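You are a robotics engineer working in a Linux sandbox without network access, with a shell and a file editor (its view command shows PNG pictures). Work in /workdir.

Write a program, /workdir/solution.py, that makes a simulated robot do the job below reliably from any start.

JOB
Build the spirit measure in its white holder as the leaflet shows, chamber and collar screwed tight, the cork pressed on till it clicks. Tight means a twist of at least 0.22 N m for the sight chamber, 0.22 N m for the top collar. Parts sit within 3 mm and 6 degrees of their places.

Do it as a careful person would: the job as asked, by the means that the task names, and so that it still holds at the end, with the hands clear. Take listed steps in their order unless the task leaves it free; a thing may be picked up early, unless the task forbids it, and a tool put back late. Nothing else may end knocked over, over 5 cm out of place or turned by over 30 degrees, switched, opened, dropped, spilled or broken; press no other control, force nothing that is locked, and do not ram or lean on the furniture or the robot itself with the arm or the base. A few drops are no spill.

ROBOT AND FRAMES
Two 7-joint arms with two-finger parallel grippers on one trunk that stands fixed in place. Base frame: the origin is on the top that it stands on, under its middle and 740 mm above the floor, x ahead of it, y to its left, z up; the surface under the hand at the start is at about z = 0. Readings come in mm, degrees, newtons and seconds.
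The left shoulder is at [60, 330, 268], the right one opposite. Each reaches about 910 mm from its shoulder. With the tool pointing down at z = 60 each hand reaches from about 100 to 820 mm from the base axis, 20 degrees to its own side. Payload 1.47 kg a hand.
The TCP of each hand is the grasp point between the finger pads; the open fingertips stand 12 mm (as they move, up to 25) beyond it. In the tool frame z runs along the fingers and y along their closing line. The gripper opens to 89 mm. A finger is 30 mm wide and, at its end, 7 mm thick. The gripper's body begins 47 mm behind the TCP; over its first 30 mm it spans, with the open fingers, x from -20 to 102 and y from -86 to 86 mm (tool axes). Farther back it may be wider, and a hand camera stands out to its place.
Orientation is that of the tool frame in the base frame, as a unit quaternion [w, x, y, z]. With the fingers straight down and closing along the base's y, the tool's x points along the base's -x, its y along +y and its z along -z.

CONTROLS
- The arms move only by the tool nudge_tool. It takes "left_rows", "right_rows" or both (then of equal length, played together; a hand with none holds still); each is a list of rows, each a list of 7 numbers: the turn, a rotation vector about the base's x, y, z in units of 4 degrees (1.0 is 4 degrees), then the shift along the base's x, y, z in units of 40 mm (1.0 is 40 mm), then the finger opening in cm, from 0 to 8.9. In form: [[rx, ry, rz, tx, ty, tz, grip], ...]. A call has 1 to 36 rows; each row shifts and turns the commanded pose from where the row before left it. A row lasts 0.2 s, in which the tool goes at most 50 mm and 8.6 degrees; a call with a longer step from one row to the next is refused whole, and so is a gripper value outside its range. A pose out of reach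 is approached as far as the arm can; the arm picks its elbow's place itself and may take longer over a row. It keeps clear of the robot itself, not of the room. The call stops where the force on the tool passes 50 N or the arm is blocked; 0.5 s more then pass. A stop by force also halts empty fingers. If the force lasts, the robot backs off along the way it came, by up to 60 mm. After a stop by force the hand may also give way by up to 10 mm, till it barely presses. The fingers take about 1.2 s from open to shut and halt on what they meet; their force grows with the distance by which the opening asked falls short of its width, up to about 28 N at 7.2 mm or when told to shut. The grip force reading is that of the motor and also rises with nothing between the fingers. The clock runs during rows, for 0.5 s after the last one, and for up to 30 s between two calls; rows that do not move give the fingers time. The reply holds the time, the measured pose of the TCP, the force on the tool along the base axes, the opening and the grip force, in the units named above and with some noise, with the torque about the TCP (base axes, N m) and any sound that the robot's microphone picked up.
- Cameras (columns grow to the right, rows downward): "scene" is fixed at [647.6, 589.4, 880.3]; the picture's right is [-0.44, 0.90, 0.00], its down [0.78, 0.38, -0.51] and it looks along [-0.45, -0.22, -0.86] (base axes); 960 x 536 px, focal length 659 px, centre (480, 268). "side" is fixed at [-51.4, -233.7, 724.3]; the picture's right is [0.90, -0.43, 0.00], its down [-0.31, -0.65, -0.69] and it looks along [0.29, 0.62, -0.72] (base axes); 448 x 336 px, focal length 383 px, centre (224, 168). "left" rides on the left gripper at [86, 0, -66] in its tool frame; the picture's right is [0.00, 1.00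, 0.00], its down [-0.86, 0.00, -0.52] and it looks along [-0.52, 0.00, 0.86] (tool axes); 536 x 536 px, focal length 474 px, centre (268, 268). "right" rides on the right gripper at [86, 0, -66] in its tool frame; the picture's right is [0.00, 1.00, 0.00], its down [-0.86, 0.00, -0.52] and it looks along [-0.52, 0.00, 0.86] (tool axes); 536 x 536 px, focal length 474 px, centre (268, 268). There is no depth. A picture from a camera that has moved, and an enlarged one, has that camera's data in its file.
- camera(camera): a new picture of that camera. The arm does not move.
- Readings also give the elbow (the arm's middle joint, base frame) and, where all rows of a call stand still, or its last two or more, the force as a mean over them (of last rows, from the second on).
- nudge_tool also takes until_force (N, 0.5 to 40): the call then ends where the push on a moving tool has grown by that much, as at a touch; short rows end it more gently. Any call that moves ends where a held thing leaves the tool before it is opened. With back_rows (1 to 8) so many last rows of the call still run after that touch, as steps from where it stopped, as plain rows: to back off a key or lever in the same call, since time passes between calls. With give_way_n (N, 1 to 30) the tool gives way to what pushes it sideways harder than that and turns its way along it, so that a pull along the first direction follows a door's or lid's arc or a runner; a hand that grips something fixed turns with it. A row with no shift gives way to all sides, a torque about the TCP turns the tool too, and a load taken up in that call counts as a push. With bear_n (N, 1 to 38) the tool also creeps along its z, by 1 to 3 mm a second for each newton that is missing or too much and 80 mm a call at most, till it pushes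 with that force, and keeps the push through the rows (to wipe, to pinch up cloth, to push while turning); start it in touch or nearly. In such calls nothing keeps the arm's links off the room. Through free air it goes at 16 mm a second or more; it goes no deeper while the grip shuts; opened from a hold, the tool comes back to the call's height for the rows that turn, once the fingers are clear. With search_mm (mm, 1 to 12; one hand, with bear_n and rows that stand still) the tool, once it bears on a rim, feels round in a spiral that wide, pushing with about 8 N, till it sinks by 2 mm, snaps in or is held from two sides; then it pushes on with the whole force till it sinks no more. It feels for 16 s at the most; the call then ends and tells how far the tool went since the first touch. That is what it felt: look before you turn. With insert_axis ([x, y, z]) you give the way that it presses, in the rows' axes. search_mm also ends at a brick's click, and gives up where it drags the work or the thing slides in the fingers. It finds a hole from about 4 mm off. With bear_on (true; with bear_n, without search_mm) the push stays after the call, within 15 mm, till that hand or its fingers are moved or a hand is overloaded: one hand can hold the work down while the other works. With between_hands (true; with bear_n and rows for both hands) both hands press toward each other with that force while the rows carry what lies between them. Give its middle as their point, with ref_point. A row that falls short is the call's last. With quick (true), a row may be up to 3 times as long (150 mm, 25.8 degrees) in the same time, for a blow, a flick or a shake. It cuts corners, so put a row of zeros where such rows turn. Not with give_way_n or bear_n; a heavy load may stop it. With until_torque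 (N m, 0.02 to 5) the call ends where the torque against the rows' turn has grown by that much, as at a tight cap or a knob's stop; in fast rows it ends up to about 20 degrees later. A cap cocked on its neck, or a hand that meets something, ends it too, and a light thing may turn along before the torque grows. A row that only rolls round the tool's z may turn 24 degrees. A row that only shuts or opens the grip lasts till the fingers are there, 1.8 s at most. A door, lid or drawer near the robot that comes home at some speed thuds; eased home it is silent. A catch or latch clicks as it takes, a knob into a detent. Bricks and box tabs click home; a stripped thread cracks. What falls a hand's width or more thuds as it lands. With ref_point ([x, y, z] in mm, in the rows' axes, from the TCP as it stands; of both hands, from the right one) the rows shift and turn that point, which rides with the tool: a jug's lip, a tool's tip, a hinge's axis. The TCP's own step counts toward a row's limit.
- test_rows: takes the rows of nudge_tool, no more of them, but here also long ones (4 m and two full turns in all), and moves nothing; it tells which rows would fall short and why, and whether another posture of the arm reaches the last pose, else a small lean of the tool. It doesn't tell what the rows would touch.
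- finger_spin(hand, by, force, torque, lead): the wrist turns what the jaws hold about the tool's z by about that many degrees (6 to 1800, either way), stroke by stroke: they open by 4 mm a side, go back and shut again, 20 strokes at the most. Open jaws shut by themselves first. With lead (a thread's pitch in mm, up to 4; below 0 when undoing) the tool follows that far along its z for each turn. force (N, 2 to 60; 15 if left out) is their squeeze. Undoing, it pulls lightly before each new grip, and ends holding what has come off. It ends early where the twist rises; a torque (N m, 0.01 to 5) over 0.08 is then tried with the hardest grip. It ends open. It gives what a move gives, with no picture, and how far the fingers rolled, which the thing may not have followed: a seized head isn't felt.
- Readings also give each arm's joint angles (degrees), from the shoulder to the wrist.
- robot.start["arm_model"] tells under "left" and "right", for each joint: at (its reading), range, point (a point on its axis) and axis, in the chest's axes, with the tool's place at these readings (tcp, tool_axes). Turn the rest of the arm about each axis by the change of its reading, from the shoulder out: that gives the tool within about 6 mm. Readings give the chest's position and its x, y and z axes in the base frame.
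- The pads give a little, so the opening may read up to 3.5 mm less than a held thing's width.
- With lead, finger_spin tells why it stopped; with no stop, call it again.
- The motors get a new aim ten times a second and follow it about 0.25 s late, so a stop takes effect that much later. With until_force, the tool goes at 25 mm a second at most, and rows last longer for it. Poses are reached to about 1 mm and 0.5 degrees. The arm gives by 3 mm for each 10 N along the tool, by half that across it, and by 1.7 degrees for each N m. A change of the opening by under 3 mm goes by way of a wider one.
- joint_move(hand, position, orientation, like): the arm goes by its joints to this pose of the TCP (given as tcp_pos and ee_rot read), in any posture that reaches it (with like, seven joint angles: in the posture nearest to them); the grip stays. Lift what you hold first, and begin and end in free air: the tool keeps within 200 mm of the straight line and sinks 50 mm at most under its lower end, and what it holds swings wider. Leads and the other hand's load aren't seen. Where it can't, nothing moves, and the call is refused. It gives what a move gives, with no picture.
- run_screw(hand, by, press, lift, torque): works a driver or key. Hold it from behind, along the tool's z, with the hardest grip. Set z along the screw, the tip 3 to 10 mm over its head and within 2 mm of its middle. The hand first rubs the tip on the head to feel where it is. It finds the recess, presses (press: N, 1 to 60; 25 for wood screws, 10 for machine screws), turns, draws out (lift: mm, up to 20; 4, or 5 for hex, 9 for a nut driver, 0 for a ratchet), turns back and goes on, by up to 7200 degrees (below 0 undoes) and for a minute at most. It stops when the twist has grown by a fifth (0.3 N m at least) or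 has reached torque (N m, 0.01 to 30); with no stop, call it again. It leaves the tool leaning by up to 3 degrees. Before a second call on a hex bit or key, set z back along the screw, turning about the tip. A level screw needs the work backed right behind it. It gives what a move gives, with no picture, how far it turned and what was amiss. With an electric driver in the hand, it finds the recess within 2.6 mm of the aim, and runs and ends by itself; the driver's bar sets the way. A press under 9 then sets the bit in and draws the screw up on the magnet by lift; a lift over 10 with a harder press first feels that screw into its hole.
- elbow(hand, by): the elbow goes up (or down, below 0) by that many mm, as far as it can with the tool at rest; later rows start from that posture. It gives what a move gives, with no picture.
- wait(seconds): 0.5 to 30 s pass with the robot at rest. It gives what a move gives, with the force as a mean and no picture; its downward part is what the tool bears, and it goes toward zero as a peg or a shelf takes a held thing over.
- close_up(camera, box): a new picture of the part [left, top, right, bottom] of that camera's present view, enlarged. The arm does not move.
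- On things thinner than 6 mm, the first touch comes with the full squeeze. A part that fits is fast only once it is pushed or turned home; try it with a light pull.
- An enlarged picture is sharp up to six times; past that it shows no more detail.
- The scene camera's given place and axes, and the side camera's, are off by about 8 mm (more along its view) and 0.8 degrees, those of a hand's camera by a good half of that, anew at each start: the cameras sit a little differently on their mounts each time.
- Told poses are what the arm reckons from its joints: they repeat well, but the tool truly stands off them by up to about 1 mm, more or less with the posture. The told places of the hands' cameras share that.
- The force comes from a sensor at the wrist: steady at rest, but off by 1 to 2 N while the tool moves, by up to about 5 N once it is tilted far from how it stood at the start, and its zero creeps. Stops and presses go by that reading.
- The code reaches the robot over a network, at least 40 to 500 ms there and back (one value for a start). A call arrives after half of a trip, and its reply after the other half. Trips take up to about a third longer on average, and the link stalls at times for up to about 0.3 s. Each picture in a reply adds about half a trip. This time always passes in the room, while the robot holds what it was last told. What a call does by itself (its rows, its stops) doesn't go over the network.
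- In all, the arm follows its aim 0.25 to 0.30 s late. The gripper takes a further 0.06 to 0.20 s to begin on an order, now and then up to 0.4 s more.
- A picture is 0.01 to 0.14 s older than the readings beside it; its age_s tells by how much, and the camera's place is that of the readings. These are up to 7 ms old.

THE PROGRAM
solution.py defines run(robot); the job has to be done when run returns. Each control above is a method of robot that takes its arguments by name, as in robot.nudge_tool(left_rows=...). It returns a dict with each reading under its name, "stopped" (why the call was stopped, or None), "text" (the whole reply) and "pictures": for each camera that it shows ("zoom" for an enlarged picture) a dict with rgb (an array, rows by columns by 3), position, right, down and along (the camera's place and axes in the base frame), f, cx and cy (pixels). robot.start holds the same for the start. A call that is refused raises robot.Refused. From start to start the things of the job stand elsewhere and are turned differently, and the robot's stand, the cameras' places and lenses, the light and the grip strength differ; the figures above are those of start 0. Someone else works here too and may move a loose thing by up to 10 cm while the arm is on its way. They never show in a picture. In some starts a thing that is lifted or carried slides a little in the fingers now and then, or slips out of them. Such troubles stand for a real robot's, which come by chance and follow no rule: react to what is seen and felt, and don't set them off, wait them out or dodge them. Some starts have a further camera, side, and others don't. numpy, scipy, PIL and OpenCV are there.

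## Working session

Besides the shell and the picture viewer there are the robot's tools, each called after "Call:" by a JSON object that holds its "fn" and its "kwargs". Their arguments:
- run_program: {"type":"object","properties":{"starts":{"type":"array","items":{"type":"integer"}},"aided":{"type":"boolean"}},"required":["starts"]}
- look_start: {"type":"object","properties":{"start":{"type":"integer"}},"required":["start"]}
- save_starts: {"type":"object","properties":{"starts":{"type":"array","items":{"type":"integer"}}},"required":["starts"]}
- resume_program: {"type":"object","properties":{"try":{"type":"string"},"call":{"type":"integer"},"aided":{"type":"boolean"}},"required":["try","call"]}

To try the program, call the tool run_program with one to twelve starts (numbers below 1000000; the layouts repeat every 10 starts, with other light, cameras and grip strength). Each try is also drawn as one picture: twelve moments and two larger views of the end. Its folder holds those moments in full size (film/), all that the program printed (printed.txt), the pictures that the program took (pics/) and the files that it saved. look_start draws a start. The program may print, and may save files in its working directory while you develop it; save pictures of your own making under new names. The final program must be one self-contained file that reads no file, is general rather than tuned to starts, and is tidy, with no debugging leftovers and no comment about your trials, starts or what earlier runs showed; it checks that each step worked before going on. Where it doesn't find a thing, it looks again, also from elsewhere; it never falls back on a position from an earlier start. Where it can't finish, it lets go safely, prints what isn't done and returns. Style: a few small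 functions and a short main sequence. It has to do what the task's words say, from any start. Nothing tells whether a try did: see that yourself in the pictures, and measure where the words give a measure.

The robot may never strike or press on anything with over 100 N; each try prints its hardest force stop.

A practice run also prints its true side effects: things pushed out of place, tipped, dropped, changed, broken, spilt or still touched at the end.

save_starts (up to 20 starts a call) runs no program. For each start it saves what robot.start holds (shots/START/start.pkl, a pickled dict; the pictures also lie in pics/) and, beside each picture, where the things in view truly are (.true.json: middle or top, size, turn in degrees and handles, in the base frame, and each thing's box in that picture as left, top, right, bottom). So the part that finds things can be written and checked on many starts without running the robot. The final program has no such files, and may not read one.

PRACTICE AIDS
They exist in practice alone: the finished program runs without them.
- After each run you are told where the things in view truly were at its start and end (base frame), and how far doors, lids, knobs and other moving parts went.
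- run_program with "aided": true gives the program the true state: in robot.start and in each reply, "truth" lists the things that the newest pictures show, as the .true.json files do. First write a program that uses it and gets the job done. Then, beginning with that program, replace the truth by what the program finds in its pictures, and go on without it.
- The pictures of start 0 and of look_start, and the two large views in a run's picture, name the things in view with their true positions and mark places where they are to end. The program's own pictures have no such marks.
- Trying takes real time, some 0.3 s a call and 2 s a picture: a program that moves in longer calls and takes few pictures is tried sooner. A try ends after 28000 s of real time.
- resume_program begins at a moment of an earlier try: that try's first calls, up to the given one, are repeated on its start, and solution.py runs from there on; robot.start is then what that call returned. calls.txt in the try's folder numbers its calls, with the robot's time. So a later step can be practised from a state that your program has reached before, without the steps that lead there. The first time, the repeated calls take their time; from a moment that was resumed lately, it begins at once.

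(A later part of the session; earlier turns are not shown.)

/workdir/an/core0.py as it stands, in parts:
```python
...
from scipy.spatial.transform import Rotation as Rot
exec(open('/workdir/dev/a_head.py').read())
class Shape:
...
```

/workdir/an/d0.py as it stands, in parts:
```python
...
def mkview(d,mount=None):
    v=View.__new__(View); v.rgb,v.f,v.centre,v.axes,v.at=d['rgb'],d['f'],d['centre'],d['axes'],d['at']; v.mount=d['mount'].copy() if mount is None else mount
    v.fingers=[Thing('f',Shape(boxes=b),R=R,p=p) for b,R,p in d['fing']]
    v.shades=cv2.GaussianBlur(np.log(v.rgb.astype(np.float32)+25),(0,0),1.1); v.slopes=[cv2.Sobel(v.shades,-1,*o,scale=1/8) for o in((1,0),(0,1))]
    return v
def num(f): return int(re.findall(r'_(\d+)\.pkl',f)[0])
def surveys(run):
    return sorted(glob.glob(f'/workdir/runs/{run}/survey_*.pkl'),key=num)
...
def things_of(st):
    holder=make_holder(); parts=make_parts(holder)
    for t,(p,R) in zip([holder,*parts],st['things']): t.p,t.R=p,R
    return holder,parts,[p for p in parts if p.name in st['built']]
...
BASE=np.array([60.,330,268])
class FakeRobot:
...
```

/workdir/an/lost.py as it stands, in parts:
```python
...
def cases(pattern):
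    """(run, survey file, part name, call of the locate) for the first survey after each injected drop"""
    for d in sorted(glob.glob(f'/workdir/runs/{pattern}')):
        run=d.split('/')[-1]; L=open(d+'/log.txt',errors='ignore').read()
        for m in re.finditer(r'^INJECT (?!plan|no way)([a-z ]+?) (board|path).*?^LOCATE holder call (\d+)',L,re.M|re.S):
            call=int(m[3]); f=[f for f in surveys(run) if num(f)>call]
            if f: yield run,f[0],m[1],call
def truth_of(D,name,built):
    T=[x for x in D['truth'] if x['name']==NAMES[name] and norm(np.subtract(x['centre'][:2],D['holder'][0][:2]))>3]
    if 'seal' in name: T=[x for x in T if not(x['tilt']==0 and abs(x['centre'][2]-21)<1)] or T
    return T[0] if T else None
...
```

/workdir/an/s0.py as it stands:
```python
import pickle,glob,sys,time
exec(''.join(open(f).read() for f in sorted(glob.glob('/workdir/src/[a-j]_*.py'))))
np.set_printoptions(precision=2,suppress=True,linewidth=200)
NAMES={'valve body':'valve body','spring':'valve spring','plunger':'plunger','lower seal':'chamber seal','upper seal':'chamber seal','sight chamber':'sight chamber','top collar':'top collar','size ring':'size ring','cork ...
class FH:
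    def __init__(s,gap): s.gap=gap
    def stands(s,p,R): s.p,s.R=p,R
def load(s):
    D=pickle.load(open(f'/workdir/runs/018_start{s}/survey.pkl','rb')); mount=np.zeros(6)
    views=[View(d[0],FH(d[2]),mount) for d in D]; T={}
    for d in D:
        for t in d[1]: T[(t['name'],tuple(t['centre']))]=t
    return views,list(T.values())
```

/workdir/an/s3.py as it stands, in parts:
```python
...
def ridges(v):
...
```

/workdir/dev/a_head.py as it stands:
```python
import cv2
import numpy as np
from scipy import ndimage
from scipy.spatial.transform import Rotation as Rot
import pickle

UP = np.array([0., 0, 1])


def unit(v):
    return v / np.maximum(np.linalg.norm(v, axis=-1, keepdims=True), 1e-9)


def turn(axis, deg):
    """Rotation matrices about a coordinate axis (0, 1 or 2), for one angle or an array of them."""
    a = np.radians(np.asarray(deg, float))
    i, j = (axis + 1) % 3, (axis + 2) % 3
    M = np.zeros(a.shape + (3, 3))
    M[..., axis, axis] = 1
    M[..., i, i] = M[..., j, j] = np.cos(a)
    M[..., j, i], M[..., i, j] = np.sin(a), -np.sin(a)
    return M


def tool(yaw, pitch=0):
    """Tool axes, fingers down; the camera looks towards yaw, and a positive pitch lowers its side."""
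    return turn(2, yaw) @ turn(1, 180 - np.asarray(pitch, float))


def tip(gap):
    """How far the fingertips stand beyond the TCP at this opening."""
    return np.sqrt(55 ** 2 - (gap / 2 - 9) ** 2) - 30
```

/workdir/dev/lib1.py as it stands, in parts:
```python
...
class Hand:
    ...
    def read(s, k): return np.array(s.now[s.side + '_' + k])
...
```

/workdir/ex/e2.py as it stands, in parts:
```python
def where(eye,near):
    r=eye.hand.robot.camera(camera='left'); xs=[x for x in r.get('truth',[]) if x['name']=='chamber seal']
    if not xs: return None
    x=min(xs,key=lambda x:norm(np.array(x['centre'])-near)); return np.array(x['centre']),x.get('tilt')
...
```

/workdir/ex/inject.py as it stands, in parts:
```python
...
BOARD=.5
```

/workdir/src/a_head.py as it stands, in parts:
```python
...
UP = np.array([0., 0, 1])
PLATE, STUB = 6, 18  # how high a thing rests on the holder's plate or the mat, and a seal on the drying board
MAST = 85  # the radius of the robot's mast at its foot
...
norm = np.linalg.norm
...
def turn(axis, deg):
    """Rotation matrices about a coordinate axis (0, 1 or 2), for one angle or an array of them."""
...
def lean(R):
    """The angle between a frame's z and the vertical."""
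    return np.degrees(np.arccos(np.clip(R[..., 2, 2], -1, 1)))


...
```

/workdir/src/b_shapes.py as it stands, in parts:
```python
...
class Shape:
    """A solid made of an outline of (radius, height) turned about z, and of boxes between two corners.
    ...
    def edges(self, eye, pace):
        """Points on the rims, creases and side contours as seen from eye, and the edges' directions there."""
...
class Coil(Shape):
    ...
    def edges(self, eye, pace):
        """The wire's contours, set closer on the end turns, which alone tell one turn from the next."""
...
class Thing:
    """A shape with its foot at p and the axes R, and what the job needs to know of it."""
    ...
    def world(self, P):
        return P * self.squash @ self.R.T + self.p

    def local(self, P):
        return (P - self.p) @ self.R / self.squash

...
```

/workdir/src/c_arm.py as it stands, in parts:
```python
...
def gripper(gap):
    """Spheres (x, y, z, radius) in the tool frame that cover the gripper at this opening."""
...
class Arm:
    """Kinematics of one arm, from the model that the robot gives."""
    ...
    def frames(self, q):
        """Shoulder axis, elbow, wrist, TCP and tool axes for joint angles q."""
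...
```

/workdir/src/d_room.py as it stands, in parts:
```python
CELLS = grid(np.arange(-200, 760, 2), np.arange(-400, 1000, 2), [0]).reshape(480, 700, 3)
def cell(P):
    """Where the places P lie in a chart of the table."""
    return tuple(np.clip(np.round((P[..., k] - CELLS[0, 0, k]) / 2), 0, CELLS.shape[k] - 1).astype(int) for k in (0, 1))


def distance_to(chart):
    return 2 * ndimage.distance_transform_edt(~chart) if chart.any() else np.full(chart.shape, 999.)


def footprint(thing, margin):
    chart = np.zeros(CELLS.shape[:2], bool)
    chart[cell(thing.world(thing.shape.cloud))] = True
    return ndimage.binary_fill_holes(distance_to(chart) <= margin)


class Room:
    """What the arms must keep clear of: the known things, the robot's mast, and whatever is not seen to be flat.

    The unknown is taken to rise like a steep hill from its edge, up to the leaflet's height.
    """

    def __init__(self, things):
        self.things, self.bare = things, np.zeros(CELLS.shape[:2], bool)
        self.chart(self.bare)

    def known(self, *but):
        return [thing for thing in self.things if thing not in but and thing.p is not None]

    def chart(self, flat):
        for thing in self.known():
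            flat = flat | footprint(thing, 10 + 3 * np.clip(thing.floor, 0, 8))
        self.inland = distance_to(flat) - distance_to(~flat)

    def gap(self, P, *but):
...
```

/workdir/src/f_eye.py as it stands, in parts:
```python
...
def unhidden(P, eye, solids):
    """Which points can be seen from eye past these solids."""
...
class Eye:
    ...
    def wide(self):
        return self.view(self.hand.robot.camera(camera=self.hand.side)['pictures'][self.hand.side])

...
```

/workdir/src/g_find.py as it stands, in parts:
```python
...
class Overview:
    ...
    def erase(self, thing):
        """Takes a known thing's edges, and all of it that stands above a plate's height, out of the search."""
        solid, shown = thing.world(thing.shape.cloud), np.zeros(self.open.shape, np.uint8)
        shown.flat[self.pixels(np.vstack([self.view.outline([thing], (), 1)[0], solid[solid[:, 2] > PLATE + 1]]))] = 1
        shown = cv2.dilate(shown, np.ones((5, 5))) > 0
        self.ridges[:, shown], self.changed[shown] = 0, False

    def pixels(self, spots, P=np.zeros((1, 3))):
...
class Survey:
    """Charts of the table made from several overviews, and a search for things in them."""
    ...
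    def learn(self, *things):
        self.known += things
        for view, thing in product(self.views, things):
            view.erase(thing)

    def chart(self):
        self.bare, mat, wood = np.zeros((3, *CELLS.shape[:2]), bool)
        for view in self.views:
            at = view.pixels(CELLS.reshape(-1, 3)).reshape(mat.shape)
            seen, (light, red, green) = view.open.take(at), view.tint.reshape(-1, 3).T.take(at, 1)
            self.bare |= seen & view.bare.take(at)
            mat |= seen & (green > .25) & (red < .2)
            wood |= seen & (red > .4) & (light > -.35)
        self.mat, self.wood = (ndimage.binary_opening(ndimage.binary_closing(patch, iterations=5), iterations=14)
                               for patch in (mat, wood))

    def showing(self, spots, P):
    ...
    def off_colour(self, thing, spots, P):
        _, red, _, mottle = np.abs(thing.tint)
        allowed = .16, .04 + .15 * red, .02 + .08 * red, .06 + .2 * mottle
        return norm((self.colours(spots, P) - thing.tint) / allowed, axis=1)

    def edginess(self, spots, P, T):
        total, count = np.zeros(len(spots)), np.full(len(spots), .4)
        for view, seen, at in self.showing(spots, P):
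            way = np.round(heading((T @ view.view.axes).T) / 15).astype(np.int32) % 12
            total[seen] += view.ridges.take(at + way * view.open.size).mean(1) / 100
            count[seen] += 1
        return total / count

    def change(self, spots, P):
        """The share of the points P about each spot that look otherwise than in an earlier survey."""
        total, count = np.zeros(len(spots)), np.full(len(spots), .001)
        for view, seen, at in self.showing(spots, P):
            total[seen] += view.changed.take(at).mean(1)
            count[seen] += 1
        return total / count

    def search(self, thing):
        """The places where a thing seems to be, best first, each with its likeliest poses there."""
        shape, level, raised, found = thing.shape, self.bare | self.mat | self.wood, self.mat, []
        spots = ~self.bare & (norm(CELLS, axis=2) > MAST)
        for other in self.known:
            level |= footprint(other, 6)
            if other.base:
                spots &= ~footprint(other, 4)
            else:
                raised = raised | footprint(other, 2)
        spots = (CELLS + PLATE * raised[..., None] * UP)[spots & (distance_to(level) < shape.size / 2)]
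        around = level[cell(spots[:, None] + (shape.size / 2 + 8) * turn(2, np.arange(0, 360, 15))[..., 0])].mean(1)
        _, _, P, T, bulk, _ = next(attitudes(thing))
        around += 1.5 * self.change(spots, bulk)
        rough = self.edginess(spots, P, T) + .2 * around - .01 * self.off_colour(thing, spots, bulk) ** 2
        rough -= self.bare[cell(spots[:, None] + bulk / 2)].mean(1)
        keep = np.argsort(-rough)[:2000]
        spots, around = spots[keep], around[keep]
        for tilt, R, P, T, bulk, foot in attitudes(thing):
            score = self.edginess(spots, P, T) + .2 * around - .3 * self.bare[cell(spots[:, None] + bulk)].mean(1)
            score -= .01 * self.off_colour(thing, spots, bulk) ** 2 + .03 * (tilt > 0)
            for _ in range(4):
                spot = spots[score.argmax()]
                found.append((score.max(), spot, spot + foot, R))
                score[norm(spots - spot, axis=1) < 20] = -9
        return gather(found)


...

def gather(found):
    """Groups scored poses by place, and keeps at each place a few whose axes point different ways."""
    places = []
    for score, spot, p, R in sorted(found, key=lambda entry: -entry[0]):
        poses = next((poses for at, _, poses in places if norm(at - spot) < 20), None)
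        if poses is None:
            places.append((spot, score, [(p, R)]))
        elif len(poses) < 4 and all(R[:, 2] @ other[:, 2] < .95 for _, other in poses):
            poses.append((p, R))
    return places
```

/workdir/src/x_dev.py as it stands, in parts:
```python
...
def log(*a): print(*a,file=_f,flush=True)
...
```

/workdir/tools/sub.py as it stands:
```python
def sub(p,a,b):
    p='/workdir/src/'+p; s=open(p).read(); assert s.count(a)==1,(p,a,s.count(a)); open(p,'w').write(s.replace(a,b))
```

View /tmp/a.png

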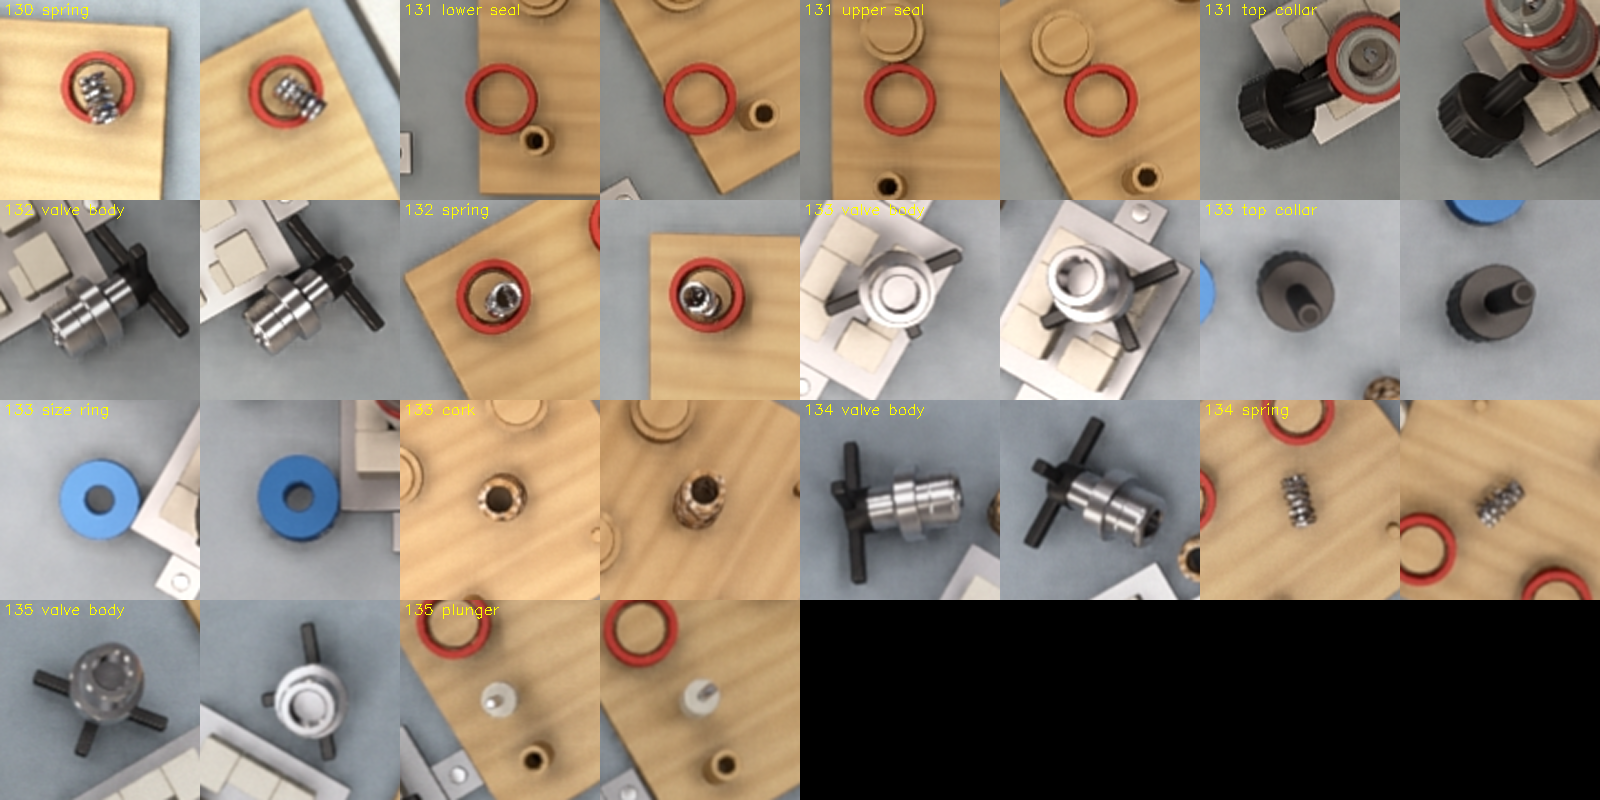

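```bash
cd /workdir && python3 - <<'E'
s=open('src/g_find.py').read()
i=s.index('    def search(self, thing):'); k=s.index('def gather(found)')
s=s[:i]+'''    def spots(self, thing):
        """Points on the table and on flat things where a thing may rest, and how clear it is around them."""
        level, raised, reach = self.bare | self.mat | self.wood, self.mat, thing.shape.size / 2
        free = ~self.bare & (norm(CELLS, axis=2) > MAST)
        for other in self.known:
            level |= footprint(other, 6)
            if other.base:
                free &= ~footprint(other, 4)
            else:
                raised = raised | footprint(other, 2)
        spots = (CELLS + np.where(self.wood, BOARD, PLATE * raised)[..., None] * UP)[free & (distance_to(level) < reach)]
        if thing.fixing == 'rubber':
            spots = np.vstack([spots, CELLS[free & self.wood] + STUB * UP])
        return spots, level[cell(spots[:, None] + (reach + 8) * turn(2, np.arange(0, 360, 15))[..., 0])].mean(1)

    def search(self, thing):
        """The places where a thing seems to rest, best first, each with its likeliest poses there."""
        spots, clear = self.spots(thing)
        _, _, P, T, bulk, _ = next(attitudes(thing, [(0, 0)]))
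        hint = .2 * clear + .3 * self.change(spots, bulk)
        rough = hint + self.edginess(spots, P, T) - .01 * self.off_colour(thing, spots, bulk) ** 2
        keep = np.argsort(self.bare[cell(spots[:, None] + bulk / 2)].mean(1) - rough)[:2000]
        return self.match(thing, [(0, 0), *thing.rests], spots[keep], hint[keep], 0)

    def search_stray(self, thing):
        """Likewise for a part that has fallen onto or against something: at any tilt, wherever the scene has changed."""
        spots = (CELLS[~self.bare & (distance_to(self.bare) < 90)] + np.arange(0, 25, 3)[:, None, None] * UP).reshape(-1, 3)
        bulk = next(attitudes(thing, [(0, 0)]))[4]
        spots = spots[np.argsort(-self.change(spots, bulk[:10]))[:4000]]
        rolls = range(0, 360, 45) if len(thing.shape.boxes) else [0]
        tilts = [(0, 0), *product(range(15, 166, 15), rolls), (180, 0)]
        return self.match(thing, tilts, spots, 0, .3)

    def match(self, thing, rests, spots, hint, novelty):
        found = []
        for tilt, R, P, T, bulk, foot in attitudes(thing, rests):
            score = hint + self.edginess(spots, P, T) - .3 * self.bare[cell(spots[:, None] + bulk)].mean(1)
            score -= .01 * self.off_colour(thing, spots, bulk) ** 2 + .03 * (tilt > 0)
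            if novelty:
                score += novelty * self.change(spots, bulk)
            for _ in range(4):
                spot = spots[score.argmax()]
                found.append((score.max(), spot, spot + foot, R))
                score[norm(spots - spot, axis=1) < 20] = -9
        return gather(found)


def attitudes(thing, rests):
    """For each way that a thing can rest on a spot: its tilt, axes, edges, their directions, its bulk and its foot."""
    shape, eye = thing.shape, np.array([1., 0, 480])
    for tilt, roll in rests:
        model = Thing('', shape, R=turn(1, tilt) @ turn(2, roll), p=np.zeros(3))
        model.p = -UP * model.floor - model.middle * [1, 1, 0]
        P, T = Shape.edges(shape, model.local(eye), 1)
        P, T = model.world(P), T @ model.R.T
        keep = np.random.default_rng(0).permutation(np.flatnonzero(np.abs(T[:, 2]) < .7))[:600]
        keep = keep[unhidden(P[keep], eye, [model])][:int(shape.size / 2) + 45]
        ways = max(24, int(shape.size / 2)) if len(shape.boxes) or tilt % 180 else 1
        for Q in turn(2, np.linspace(0, 360, ways, endpoint=False)):
            yield tilt, Q @ model.R, P[keep] @ Q.T, T[keep] @ Q.T, model.world(shape.cloud[:40]) @ Q.T, Q @ model.p


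'''+s[k:]
open('src/g_find.py','w').write(s)
exec(open('/workdir/tools/sub.py').read())
sub('g_find.py','''        self.ridges[:, shown], self.changed[shown] = 0, False
''','''        self.ridges[:, shown] = 0
        self.changed[shown] &= not thing.base
''')
sub('a_head.py','''PLATE, STUB = 6, 18  # how high a thing rests on the holder's plate or the mat, and a seal on the drying board''','''PLATE, BOARD, STUB = 6, 10, 18  # how high things rest on the holder's plate or the mat, the drying board and its stubs''')
E
cat > an/lost2.py <<'E'
exec(open('/workdir/an/lost.py').read())
def build_survey(run,f,call,name):
    D=pickle.load(open(f,'rb')); D0=pickle.load(open(surveys(run)[0],'rb')); st=pickle.load(open(f'/workdir/runs/{run}/state_{call}.pkl','rb'))
    holder,parts,built=things_of(st); V=[mkview(d) for d in D['views']]; V0=[mkview(d) for d in D0['views']]; pairs=[]
    for v in V:
        v0=min(V0,key=lambda w:norm(w.at-v.at)); pairs.append((v,v0.shades if norm(v0.at-v.at)<3 else v.shades))
    sv=Survey(pairs,BASE); part=next(p for p in parts if p.name==name); sv.learn(holder,*[p for p in parts if p is not part and p.p is not None])
    return sv,part,truth_of(D,name,built),sum(a.shades is not b for a,b in pairs),holder,parts
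def centre(t): return t.world((t.shape.rims.max(0)+t.shape.rims.min(0))/2)
def show(part,places,t):
    out=[]
    for spot,score,poses in places[:3]:
        e=[]
        for part.p,part.R in poses: e.append(f'{norm(centre(part)-t["centre"]):.0f}/{lean(part.R):.0f}')
        out.append(f'{score:.2f}:'+(','.join(e) if min(float(x.split("/")[0]) for x in e)<25 else 'x'))
    return ' | '.join(out)
if sys.argv[0].endswith('lost2.py'):
  for n,(run,f,name,call) in enumerate(cases(sys.argv[1])):
    if n%2!=int(sys.argv[2]): continue
    sv,part,t,k,_,_=build_survey(run,f,call,name); t0=time.time(); a=show(part,sv.search(part),t); t1=time.time()
    b=show(part,sv.search_stray(part),t) if k else '-'
    print(run[-3:],name,'tilt',t['tilt'],'refs',k,f'\n    REST {a} ({t1-t0:.0f}s)\n    STRAY {b} ({time.time()-t1:.0f}s)',flush=True)
E
export OMP_NUM_THREADS=1; python3 an/lost2.py '045*' 0 > /tmp/l0.txt 2>&1 & python3 an/lost2.py '045*' 1 > /tmp/l1.txt 2>&1; wait; cat /tmp/l0.txt /tmp/l1.txt
```

```text
Still running in the background as job /tmp/bash_jobs.1000/5809f82dc2a2 (pid 10887).
```

```bash
cd /workdir; cat /tmp/bash_jobs.1000/5809f82dc2a2/rc 2>/dev/null; cat /tmp/l0.txt /tmp/l1.txt; ps aux | grep lost2 | grep -v grep | cut -c1-150
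```

```text
130 spring tilt 82 refs 10 
    REST 0.43:x | 0.42:x | 0.39:x (1s)
    STRAY 0.34:x | 0.31:x | 0.31:x (17s)
131 upper seal tilt 0 refs 10 
    REST 0.86:1/0,7/20,7/20,7/20 | 0.38:x | 0.37:x (1s)
    STRAY 0.68:4/0,3/165,3/165,2/30 | 0.26:16/0,31/120,33/75,31/120 | 0.19:x (14s)
132 valve body tilt 76 refs 10 
    REST 0.49:1/76,12/103,16/103,10/0 | 0.43:25/103,19/103,19/103,16/0 | 0.41:20/76,21/0,27/103,22/103 (6s)
    STRAY 0.31:4/90,7/60,17/30,7/0 | 0.27:22/60,28/0,45/30,21/135 | 0.26:x (262s)
133 valve body tilt 0 refs 9 
    REST 0.39:16/0,35/103,29/103,26/76 | 0.38:x | 0.36:x (6s)
    STRAY 0.22:23/0,20/165,21/135,26/105 | 0.19:x | 0.19:17/0,12/180,19/135,21/120 (245s)
133 size ring tilt 0 refs 10 
    REST 0.85:1/0,7/20,7/20,7/20 | 0.31:22/0,21/20,25/20,21/20 | 0.20:21/20,21/20,19/0,21/20 (2s)
    STRAY 0.54:3/0,6/165,8/165,8/165 | 0.30:38/105,24/0,38/75,37/120 | 0.25:x (16s)
134 valve body tilt 76 refs 10 
    REST 0.52:12/103,7/0,13/103,12/103 | 0.50:19/0,26/103,23/103,17/103 | 0.46:20/103,20/0,14/103,17/76 (8s)
    STRAY 0.36:19/0,12/105,17/150,7/135 | 0.33:10/165,10/0,12/60,16/165 | 0.32:x (240s)
131 lower seal tilt 0 refs 10 
    REST 0.90:1/0,6/20,6/20,6/20 | 0.33:x | 0.16:x (1s)
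    STRAY 0.72:1/0,2/165,2/165,2/165 | 0.19:25/105,24/75,32/120,32/120 | 0.14:x (15s)
131 top collar tilt 55 refs 10 
    REST 0.53:15/0,13/90,20/112,18/112 | 0.37:24/0,31/90,42/90,34/90 | 0.36:x (2s)
    STRAY 0.37:15/15,26/45,14/15,13/30 | 0.31:21/15,19/105,21/15,6/105 | 0.21:x (23s)
132 spring tilt 0 refs 10 
    REST 0.30:x | 0.25:x | 0.23:x (1s)
    STRAY 0.23:x | 0.22:x | 0.21:x (14s)
133 top collar tilt 0 refs 0 
    REST 0.49:1/0,16/112,16/112,18/112 | 0.16:x | 0.16:x (2s)
    STRAY - (0s)
133 cork tilt 0 refs 10 
    REST 0.70:1/0,1/180,2/95,3/95 | 0.36:20/0,20/95,21/95,19/95 | 0.35:21/180,21/0,20/95,23/95 (2s)
    STRAY 0.48:2/0,4/75,4/165,7/75 | -0.07:x | -0.08:x (14s)
134 spring tilt 90 refs 0 
    REST 0.21:x | 0.18:x | 0.18:x (1s)
    STRAY - (0s)
135 plunger tilt 0 refs 0 
    REST 0.50:0/0 | 0.26:x | 0.25:x (1s)
    STRAY - (0s)
```

```bash
cd /workdir && kill -- -$(cat /tmp/bash_jobs.1000/5809f82dc2a2/pid) 2>/dev/null; cat > an/hit.py <<'E'
exec(open('/workdir/an/d0.py').read())
def wedge_gap(P,L):
    Q=(P-np.r_[L['centre'][:2],0])@turn(2,L['yaw']+90); x,y,z=Q[...,0]+96.5,Q[...,1],Q[...,2]
    return np.max([np.abs(y)-210,(z-1.373*x)/1.70,x-193,z-265],0)
arm=Arm(FakeRobot().start,'left')
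for d in sorted(glob.glob(f'/workdir/runs/{sys.argv[1]}')):
    run=d.split('/')[-1]; T=pickle.load(open(surveys(run)[0],'rb'))['truth']; Ls=[x for x in T if 'leaflet' in x['name']]; q=None; out=[]; least=999; ctx=''
    for l in open(d+'/log.txt',errors='ignore'):
        if l.startswith('  SEARCH'): ctx=l.strip()[:130]
        m=re.search(r'#(\d+) (\d+)s joint.*gap=([\d.]+).*? q=\[([^\]]*)\]',l)
        if not m:
            if re.search(r'#\d+ \d+s (nudge|finge)',l): q=None
            continue
        q2=np.array(m[4].split(),float)
        if q is not None and int(m[1])>4:
            _,_,_,p,R=arm.frames(np.linspace(q,q2,30)); S=gripper(float(m[3])); P=p[:,None]+S[:,:3]@R.transpose(0,2,1)
            for L in Ls:
                g=wedge_gap(P,L)-S[:,3]; least=min(least,g.min())
                if g.min()<3 and len(out)<2:
                    i,k=np.unravel_index(g.argmin(),g.shape); out.append(f"   #{m[1]} t={m[2]} {L['name']} gap {g.min():.0f} at leg {i}/29, leaflet frame {((P[i,k]-np.r_[L['centre'][:2],0])@turn(2,L['yaw']+90)).round()} | {ctx}")
        q=q2
    print(run,'least',round(least)); [print(o) for o in out]
E
export OMP_NUM_THREADS=1; python3 an/hit.py '045*'; python3 an/hit.py '044*'; python3 an/hit.py '03[68]*'
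```

```text
045_start130 least -29
   #965 t=2301 measure leaflet gap -1 at leg 13/29, leaflet frame [ 99. 120. 268.] | SEARCH spring [(0.2, 300, 392, 0), (0.19, 72, 86, 0), (0.18, 338, 350, 0), (0.18, 296, 328, 0)]
   #1029 t=2457 measure leaflet gap -5 at leg 23/29, leaflet frame [ 70. 209. 227.] | SEARCH spring [(0.43, 526, 338, 90), (0.43, 530, 432, 90), (0.39, 512, 90, 90), (0.37, 736, 514, 90)]
045_start131 least -35
   #710 t=1207 measure leaflet gap -7 at leg 29/29, leaflet frame [  86. -206.  246.] | SEARCH top collar [(0.26, 312, 390, 0), (0.2, 378, -222, 112), (0.2, 234, -208, 90), (0.19, 196, -216, 0)]
   #711 t=1208 measure leaflet gap -9 at leg 7/29, leaflet frame [  91. -129.  248.] | SEARCH top collar [(0.26, 312, 390, 0), (0.2, 378, -222, 112), (0.2, 234, -208, 90), (0.19, 196, -216, 0)]
045_start132 least -41
   #455 t=1087 measure leaflet gap -9 at leg 17/29, leaflet frame [ 53. 203. 195.] | SEARCH spring [(0.35, 484, 384, 90), (0.3, 480, 478, 90), (0.26, 732, 564, 90), (0.21, -82, -134, 90)]
   #456 t=1089 measure leaflet gap -19 at leg 29/29, leaflet frame [ 84. 204. 234.] | SEARCH spring [(0.35, 484, 384, 90), (0.3, 480, 478, 90), (0.26, 732, 564, 90), (0.21, -82, -134, 90)]
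045_start133 least 10
045_start134 least -33
   #495 t=1177 measure leaflet gap -11 at leg 29/29, leaflet frame [ 68. 186. 213.] | SEARCH spring [(0.22, 306, 374, 90), (0.21, 232, 108, 0), (0.2, 332, 300, 0), (0.2, 268, 134, 0)]
   #497 t=1180 measure leaflet gap -9 at leg 0/29, leaflet frame [ 67. 184. 214.] | SEARCH spring [(0.22, 306, 374, 90), (0.21, 232, 108, 0), (0.2, 332, 300, 0), (0.2, 268, 134, 0)]
045_start135 least -29
   #464 t=925 measure leaflet gap -28 at leg 28/29, leaflet frame [ 76. 119. 203.] | SEARCH plunger [(0.44, 628, 216, 90), (0.39, 620, 332, 90), (0.39, 630, 250, 90), (0.39, 446, 282, 90)]
   #465 t=927 measure leaflet gap -27 at leg 0/29, leaflet frame [ 72. 120. 192.] | SEARCH plunger [(0.44, 628, 216, 90), (0.39, 620, 332, 90), (0.39, 630, 250, 90), (0.39, 446, 282, 90)]
044_start124 least 79
044_start125 least 46
044_start126 least 99
044_start127 least 108
044_start128 least 69
044_start129 least 68
036_start110 least 100
036_start112 least 25
036_start116 least 83
036_start117 least 63
036_start118 least 67
036_start119 least 64
038_start118 least 54
038_start120 least 114
038_start121 least 45
038_start122 least 37
038_start123 least 115
038_start30 least 101
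```

```bash
cd /workdir && cat > /tmp/t.py <<'E'
exec(open('/workdir/an/d0.py').read())
for run in ['045_start133','045_start135','045_start130']:
    print(run,[(num(f),[(np.round(x['centre'][:2]).astype(int).tolist(),x['yaw']) for x in pickle.load(open(f,'rb'))['truth'] if x['name']=='measure leaflet']) for f in surveys(run)][:13])
ims=[]
for run,k in [('045_start135',4),('045_start135',5),('045_start133',2),('045_start130',11)]:
    fs=sorted(glob.glob(f'/workdir/runs/{run}/chart_*.png'),key=lambda f:int(re.findall(r'_(\d+)\.png',f)[0])); print(run,[os.path.basename(f)[6:-4] for f in fs])
    f=surveys(run)[k]; D=pickle.load(open(f,'rb')); V=[mkview(d) for d in D['views']]; sv=Survey([(v,v.shades) for v in V],BASE)
    im=np.dstack([sv.bare*200,sv.bare*200+sv.mat*255,sv.bare*200+sv.wood*255]).clip(0,255).astype(np.uint8)[::-1,::-1].copy(); cv2.putText(im,f'{run} {num(f)}',(5,470),0,.7,(0,255,255),2); ims.append(im)
cv2.imwrite('/tmp/a.png',np.vstack([np.hstack(ims[:2]),np.hstack(ims[2:])]))
E
OMP_NUM_THREADS=1 python3 /tmp/t.py; grep -aE "^    #2(2[5-9]|3[0-6]) |SEARCH valve" runs/045_start133/log.txt | sed -n 2,14p | cut -c1-170
```

```text
045_start133 [(31, [([578, 154], -96.0)]), (141, [([578, 154], -96.0)]), (204, [([578, 154], -96.0)]), (266, [([458, -5], -86.0)]), (368, [([458, -5], -86.0)]), (427, [([458, -5], -86.0)]), (471, [([294, -115], -141.0)]), (610, [([355, -347], -14.0)]), (711, [([401, -370], -3.0)]), (782, [([401, -370], -3.0)]), (865, [([408, -375], -4.0)]), (1071, [([408, -375], -4.0)]), (1158, [([408, -375], -4.0)])]
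045_start135 [(29, [([510, 439], -84.0)]), (129, [([510, 439], -84.0)]), (234, [([510, 439], -84.0)]), (301, [([510, 439], -84.0)]), (381, [([510, 439], -84.0)]), (450, [([514, 441], -83.0)]), (519, [([589, 52], -109.0)]), (595, [([591, 51], -110.0)]), (667, [([602, 91], -114.0)]), (747, [([615, 78], -111.0)]), (824, [([626, 68], -112.0)]), (898, [([626, 68], -112.0)]), (970, [([627, 68], -112.0)])]
045_start130 [(29, [([611, 313], -89.0)]), (177, [([611, 313], -89.0)]), (261, [([611, 313], -89.0)]), (333, [([611, 313], -89.0)]), (416, [([612, 314], -89.0)]), (476, [([612, 314], -89.0)]), (555, [([612, 314], -89.0)]), (635, [([612, 314], -89.0)]), (715, [([612, 314], -89.0)]), (771, [([612, 314], -89.0)]), (858, [([612, 314], -89.0)]), (931, [([612, 314], -89.0)]), (1002, [([613, 283], -92.0)])]
045_start135 ['80', '146', '272', '351', '427', '490', '565', '642', '716', '794', '874', '940', '1019', '1084']
045_start135 ['80', '146', '272', '351', '427', '490', '565', '642', '716', '794', '874', '940', '1019', '1084']
045_start133 ['92', '180', '338', '403', '580', '686', '753', '834', '878', '1081', '1168', '1276']
045_start130 ['102', '236', '301', '387', '451', '525', '606', '689', '742', '827', '907', '971', '1106']
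  SEARCH valve body [(0.35, 340, 242, 0), (0.32, 304, 206, 0), (0.3, 340, 204, 0), (0.28, 306, 232, 0)]
  SEARCH valve body [(0.25, 320, 224, 0), (0.24, 178, -12, 0), (0.22, 630, 492, 0), (0.21, 334, 200, 0)]
    #225 513s joint  p=[281.7  44.1 295.4] lean=0 yaw=52 gap=88.8 g=0.0 F=[-0.2 -0.3 -0.1] q=[ 53 -23  -1 128   0  75 -75]   
    #226 515s joint  p=[421.4 161.5 365.8] lean=0 yaw=135 gap=88.8 g=0.1 F=[-0.4 -0.5  0. ] q=[ 26 -15   0 110   0  85 -20]   
    #227 518s joint  p=[236.7  22.  218.8] lean=0 yaw=-150 gap=88.8 g=0.1 F=[-0.1 -0.6  0.4] q=[ 60 -22   0 140   0  62  90]   
    #229 523s joint  p=[487.4 178.7 234. ] lean=0 yaw=-90 gap=88.8 g=0.0 F=[-0.2 -0.4  0.1] q=[ 21  -3  -1 120   0  64 110]   
    #230 526s joint  p=[571.4 524.2 218.6] lean=0 yaw=-30 gap=88.8 g=0.1 F=[ 0.1 -0.5  0.2] q=[-20  15  -1 100   0  65 129]   
    #232 530s joint  p=[689.3 526.  218.7] lean=0 yaw=-150 gap=88.8 g=0.1 F=[-0.4 -0.8 -0.2] q=[-18  41   1  60  -1  79  13]   
    #234 535s joint  p=[630.3 391.1 258.3] lean=0 yaw=-150 gap=88.8 g=0.1 F=[-0.4  0.2 -0.1] q=[-9 19  3 87 -1 73 24]   
    #235 537s joint  p=[523.5 289.3 266.3] lean=1 yaw=-150 gap=89.5 g=0.7 F=[2.7 2.  5. ] q=[ -3  -3   7 114   1  68  34]   
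    #236 538s joint  p=[439.5 245.7 277.7] lean=8 yaw=-147 gap=89.2 g=0.9 F=[-0.2  0.3  0.1] q=[  8 -23   2 133   4  63  41] stopped (left hand): the force on the tool pa
  SEARCH valve body [(0.5, 374, 174, 103), (0.49, 388, -184, 103), (0.49, 406, -200, 103), (0.47, 376, -38, 103)]
  SEARCH valve body [(0.24, 174, -12, 0), (0.22, 302, 230, 0), (0.22, 316, 212, 0), (0.22, 336, 238, 0)]
```

View /tmp/a.png

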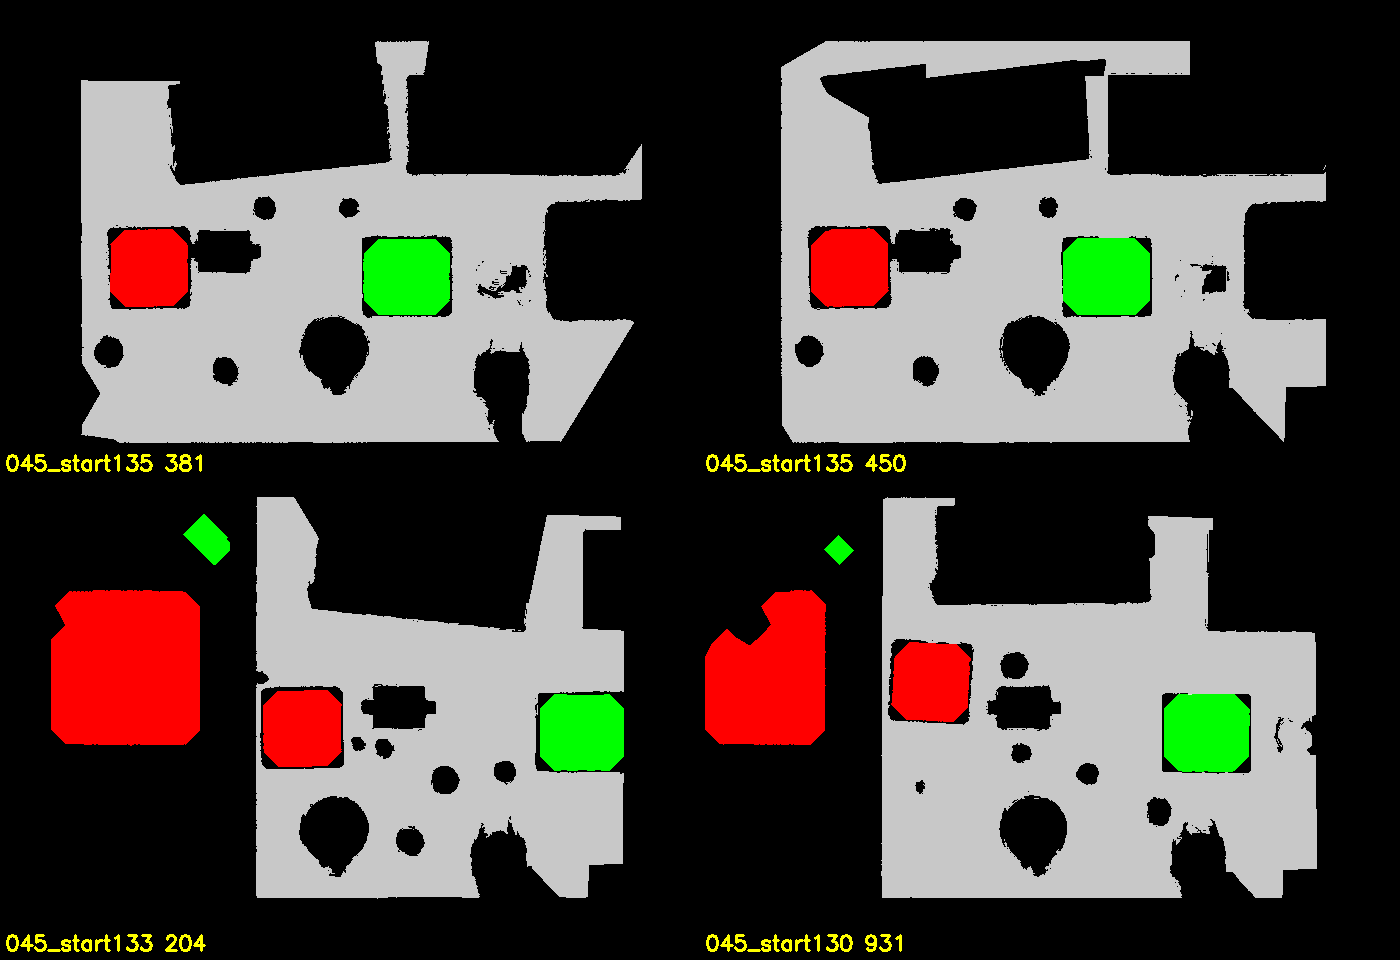

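```bash
cd /workdir && python3 - <<'E'
exec(open('/workdir/tools/sub.py').read())
sub('d_room.py','''def footprint(thing, margin):''','''def broad(chart, width):
    """The patches of a chart that are at least so wide."""
    return chart & (distance_to(distance_to(~chart) > width / 2) < .72 * width)


def footprint(thing, margin):''')
sub('d_room.py','''    The unknown is taken to rise like a steep hill from its edge, up to the leaflet's height.
''','''    The unknown is taken to rise like a steep hill from its edge, up to the leaflet's height. Something broad may be
    such a leaflet: it rises from its front edge only, and is given a wide berth at its sides.
''')
sub('d_room.py','''        self.inland = distance_to(flat) - distance_to(~flat)
''','''        tall = np.cumsum(broad(~flat & (np.cumsum(flat, 0) > 0), 176), 0) > 0
        behind = ndimage.maximum_filter1d(2.6 * np.cumsum(tall, 0), 71, 1)
        self.inland = np.maximum(distance_to(flat), behind) - distance_to(~flat | (behind > 0))
''')
sub('g_find.py','''        self.mat, self.wood = (ndimage.binary_opening(ndimage.binary_closing(patch, iterations=5), iterations=14)
                               for patch in (mat, wood))
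''','''        self.mat, self.wood = (broad(ndimage.binary_closing(patch, iterations=5), 56) for patch in (mat, wood))
''')
E
cat > /tmp/t.py <<'E'
exec(open('/workdir/an/d0.py').read())
ims=[]
for run,k in [('045_start135',5),('045_start133',2),('045_start130',4),('044_start124',0),('044_start125',0),('044_start126',0),('044_start127',0),('044_start128',0),('044_start129',0),('038_start121',0),('038_start122',0),('038_start123',0)]:
    f=surveys(run)[k]; D=pickle.load(open(f,'rb')); V=[mkview(d) for d in D['views']]; sv=Survey([(v,v.shades) for v in V],BASE)
    room=Room([]); room.chart(sv.bare|sv.mat); h=np.clip(1.4*room.inland,0,275)/275
    im=np.dstack([255-h*255,255-h*200-40*(h>0),255-40*(h>0)-100*sv.wood-60*sv.mat]).clip(0,255).astype(np.uint8)
    for L in D['truth']:
        if 'leaflet' in L['name']:
            C=np.array([[-96.5,-210,0],[-96.5,210,0],[96.5,210,0],[96.5,-210,0]])@turn(2,L['yaw']+90).T+L['centre']; cv2.polylines(im,[np.transpose(cell(C))[:,::-1].astype(np.int32).copy()],True,(0,0,0),2)
    im=im[::-1,::-1].copy(); cv2.putText(im,f'{run} {num(f)}',(5,470),0,.8,(0,0,0),2); ims.append(cv2.resize(im,None,fx=.55,fy=.55,interpolation=cv2.INTER_AREA))
cv2.imwrite('/tmp/a.png',np.vstack([np.hstack(ims[i:i+4]) for i in (0,4,8)]))
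E
OMP_NUM_THREADS=1 python3 /tmp/t.py; sed -e 's/g.min()<3 and len(out)<2/g.min()<22 and int(m[1])<int(sys.argv[2])/' an/hit.py > /tmp/hit.py; python3 /tmp/hit.py 045_start135 452 | cut -c1-110;  python3 /tmp/hit.py 045_start130 418| cut -c1-110; python3 /tmp/hit.py 045_start133 236| cut -c1-110
```

```text
045_start135 least -29
   #255 t=503 measure leaflet gap 20 at leg 29/29, leaflet frame [ 35. 238. 224.] | SEARCH plunger [(0.35, 232
   #257 t=506 measure leaflet gap 20 at leg 0/29, leaflet frame [ 35. 238. 224.] | SEARCH plunger [(0.35, 232,
   #258 t=509 measure leaflet gap 8 at leg 29/29, leaflet frame [110. 231. 254.] | SEARCH plunger [(0.35, 232,
   #260 t=512 measure leaflet gap 6 at leg 3/29, leaflet frame [ 89. 213. 284.] | SEARCH plunger [(0.35, 232, 
045_start130 least -29
045_start133 least 10
   #234 t=535 measure leaflet gap 10 at leg 27/29, leaflet frame [ 71. 223. 253.] | SEARCH valve body [(0.25, 
   #235 t=537 measure leaflet gap 15 at leg 0/29, leaflet frame [ 67. 213. 255.] | SEARCH valve body [(0.25, 3
```

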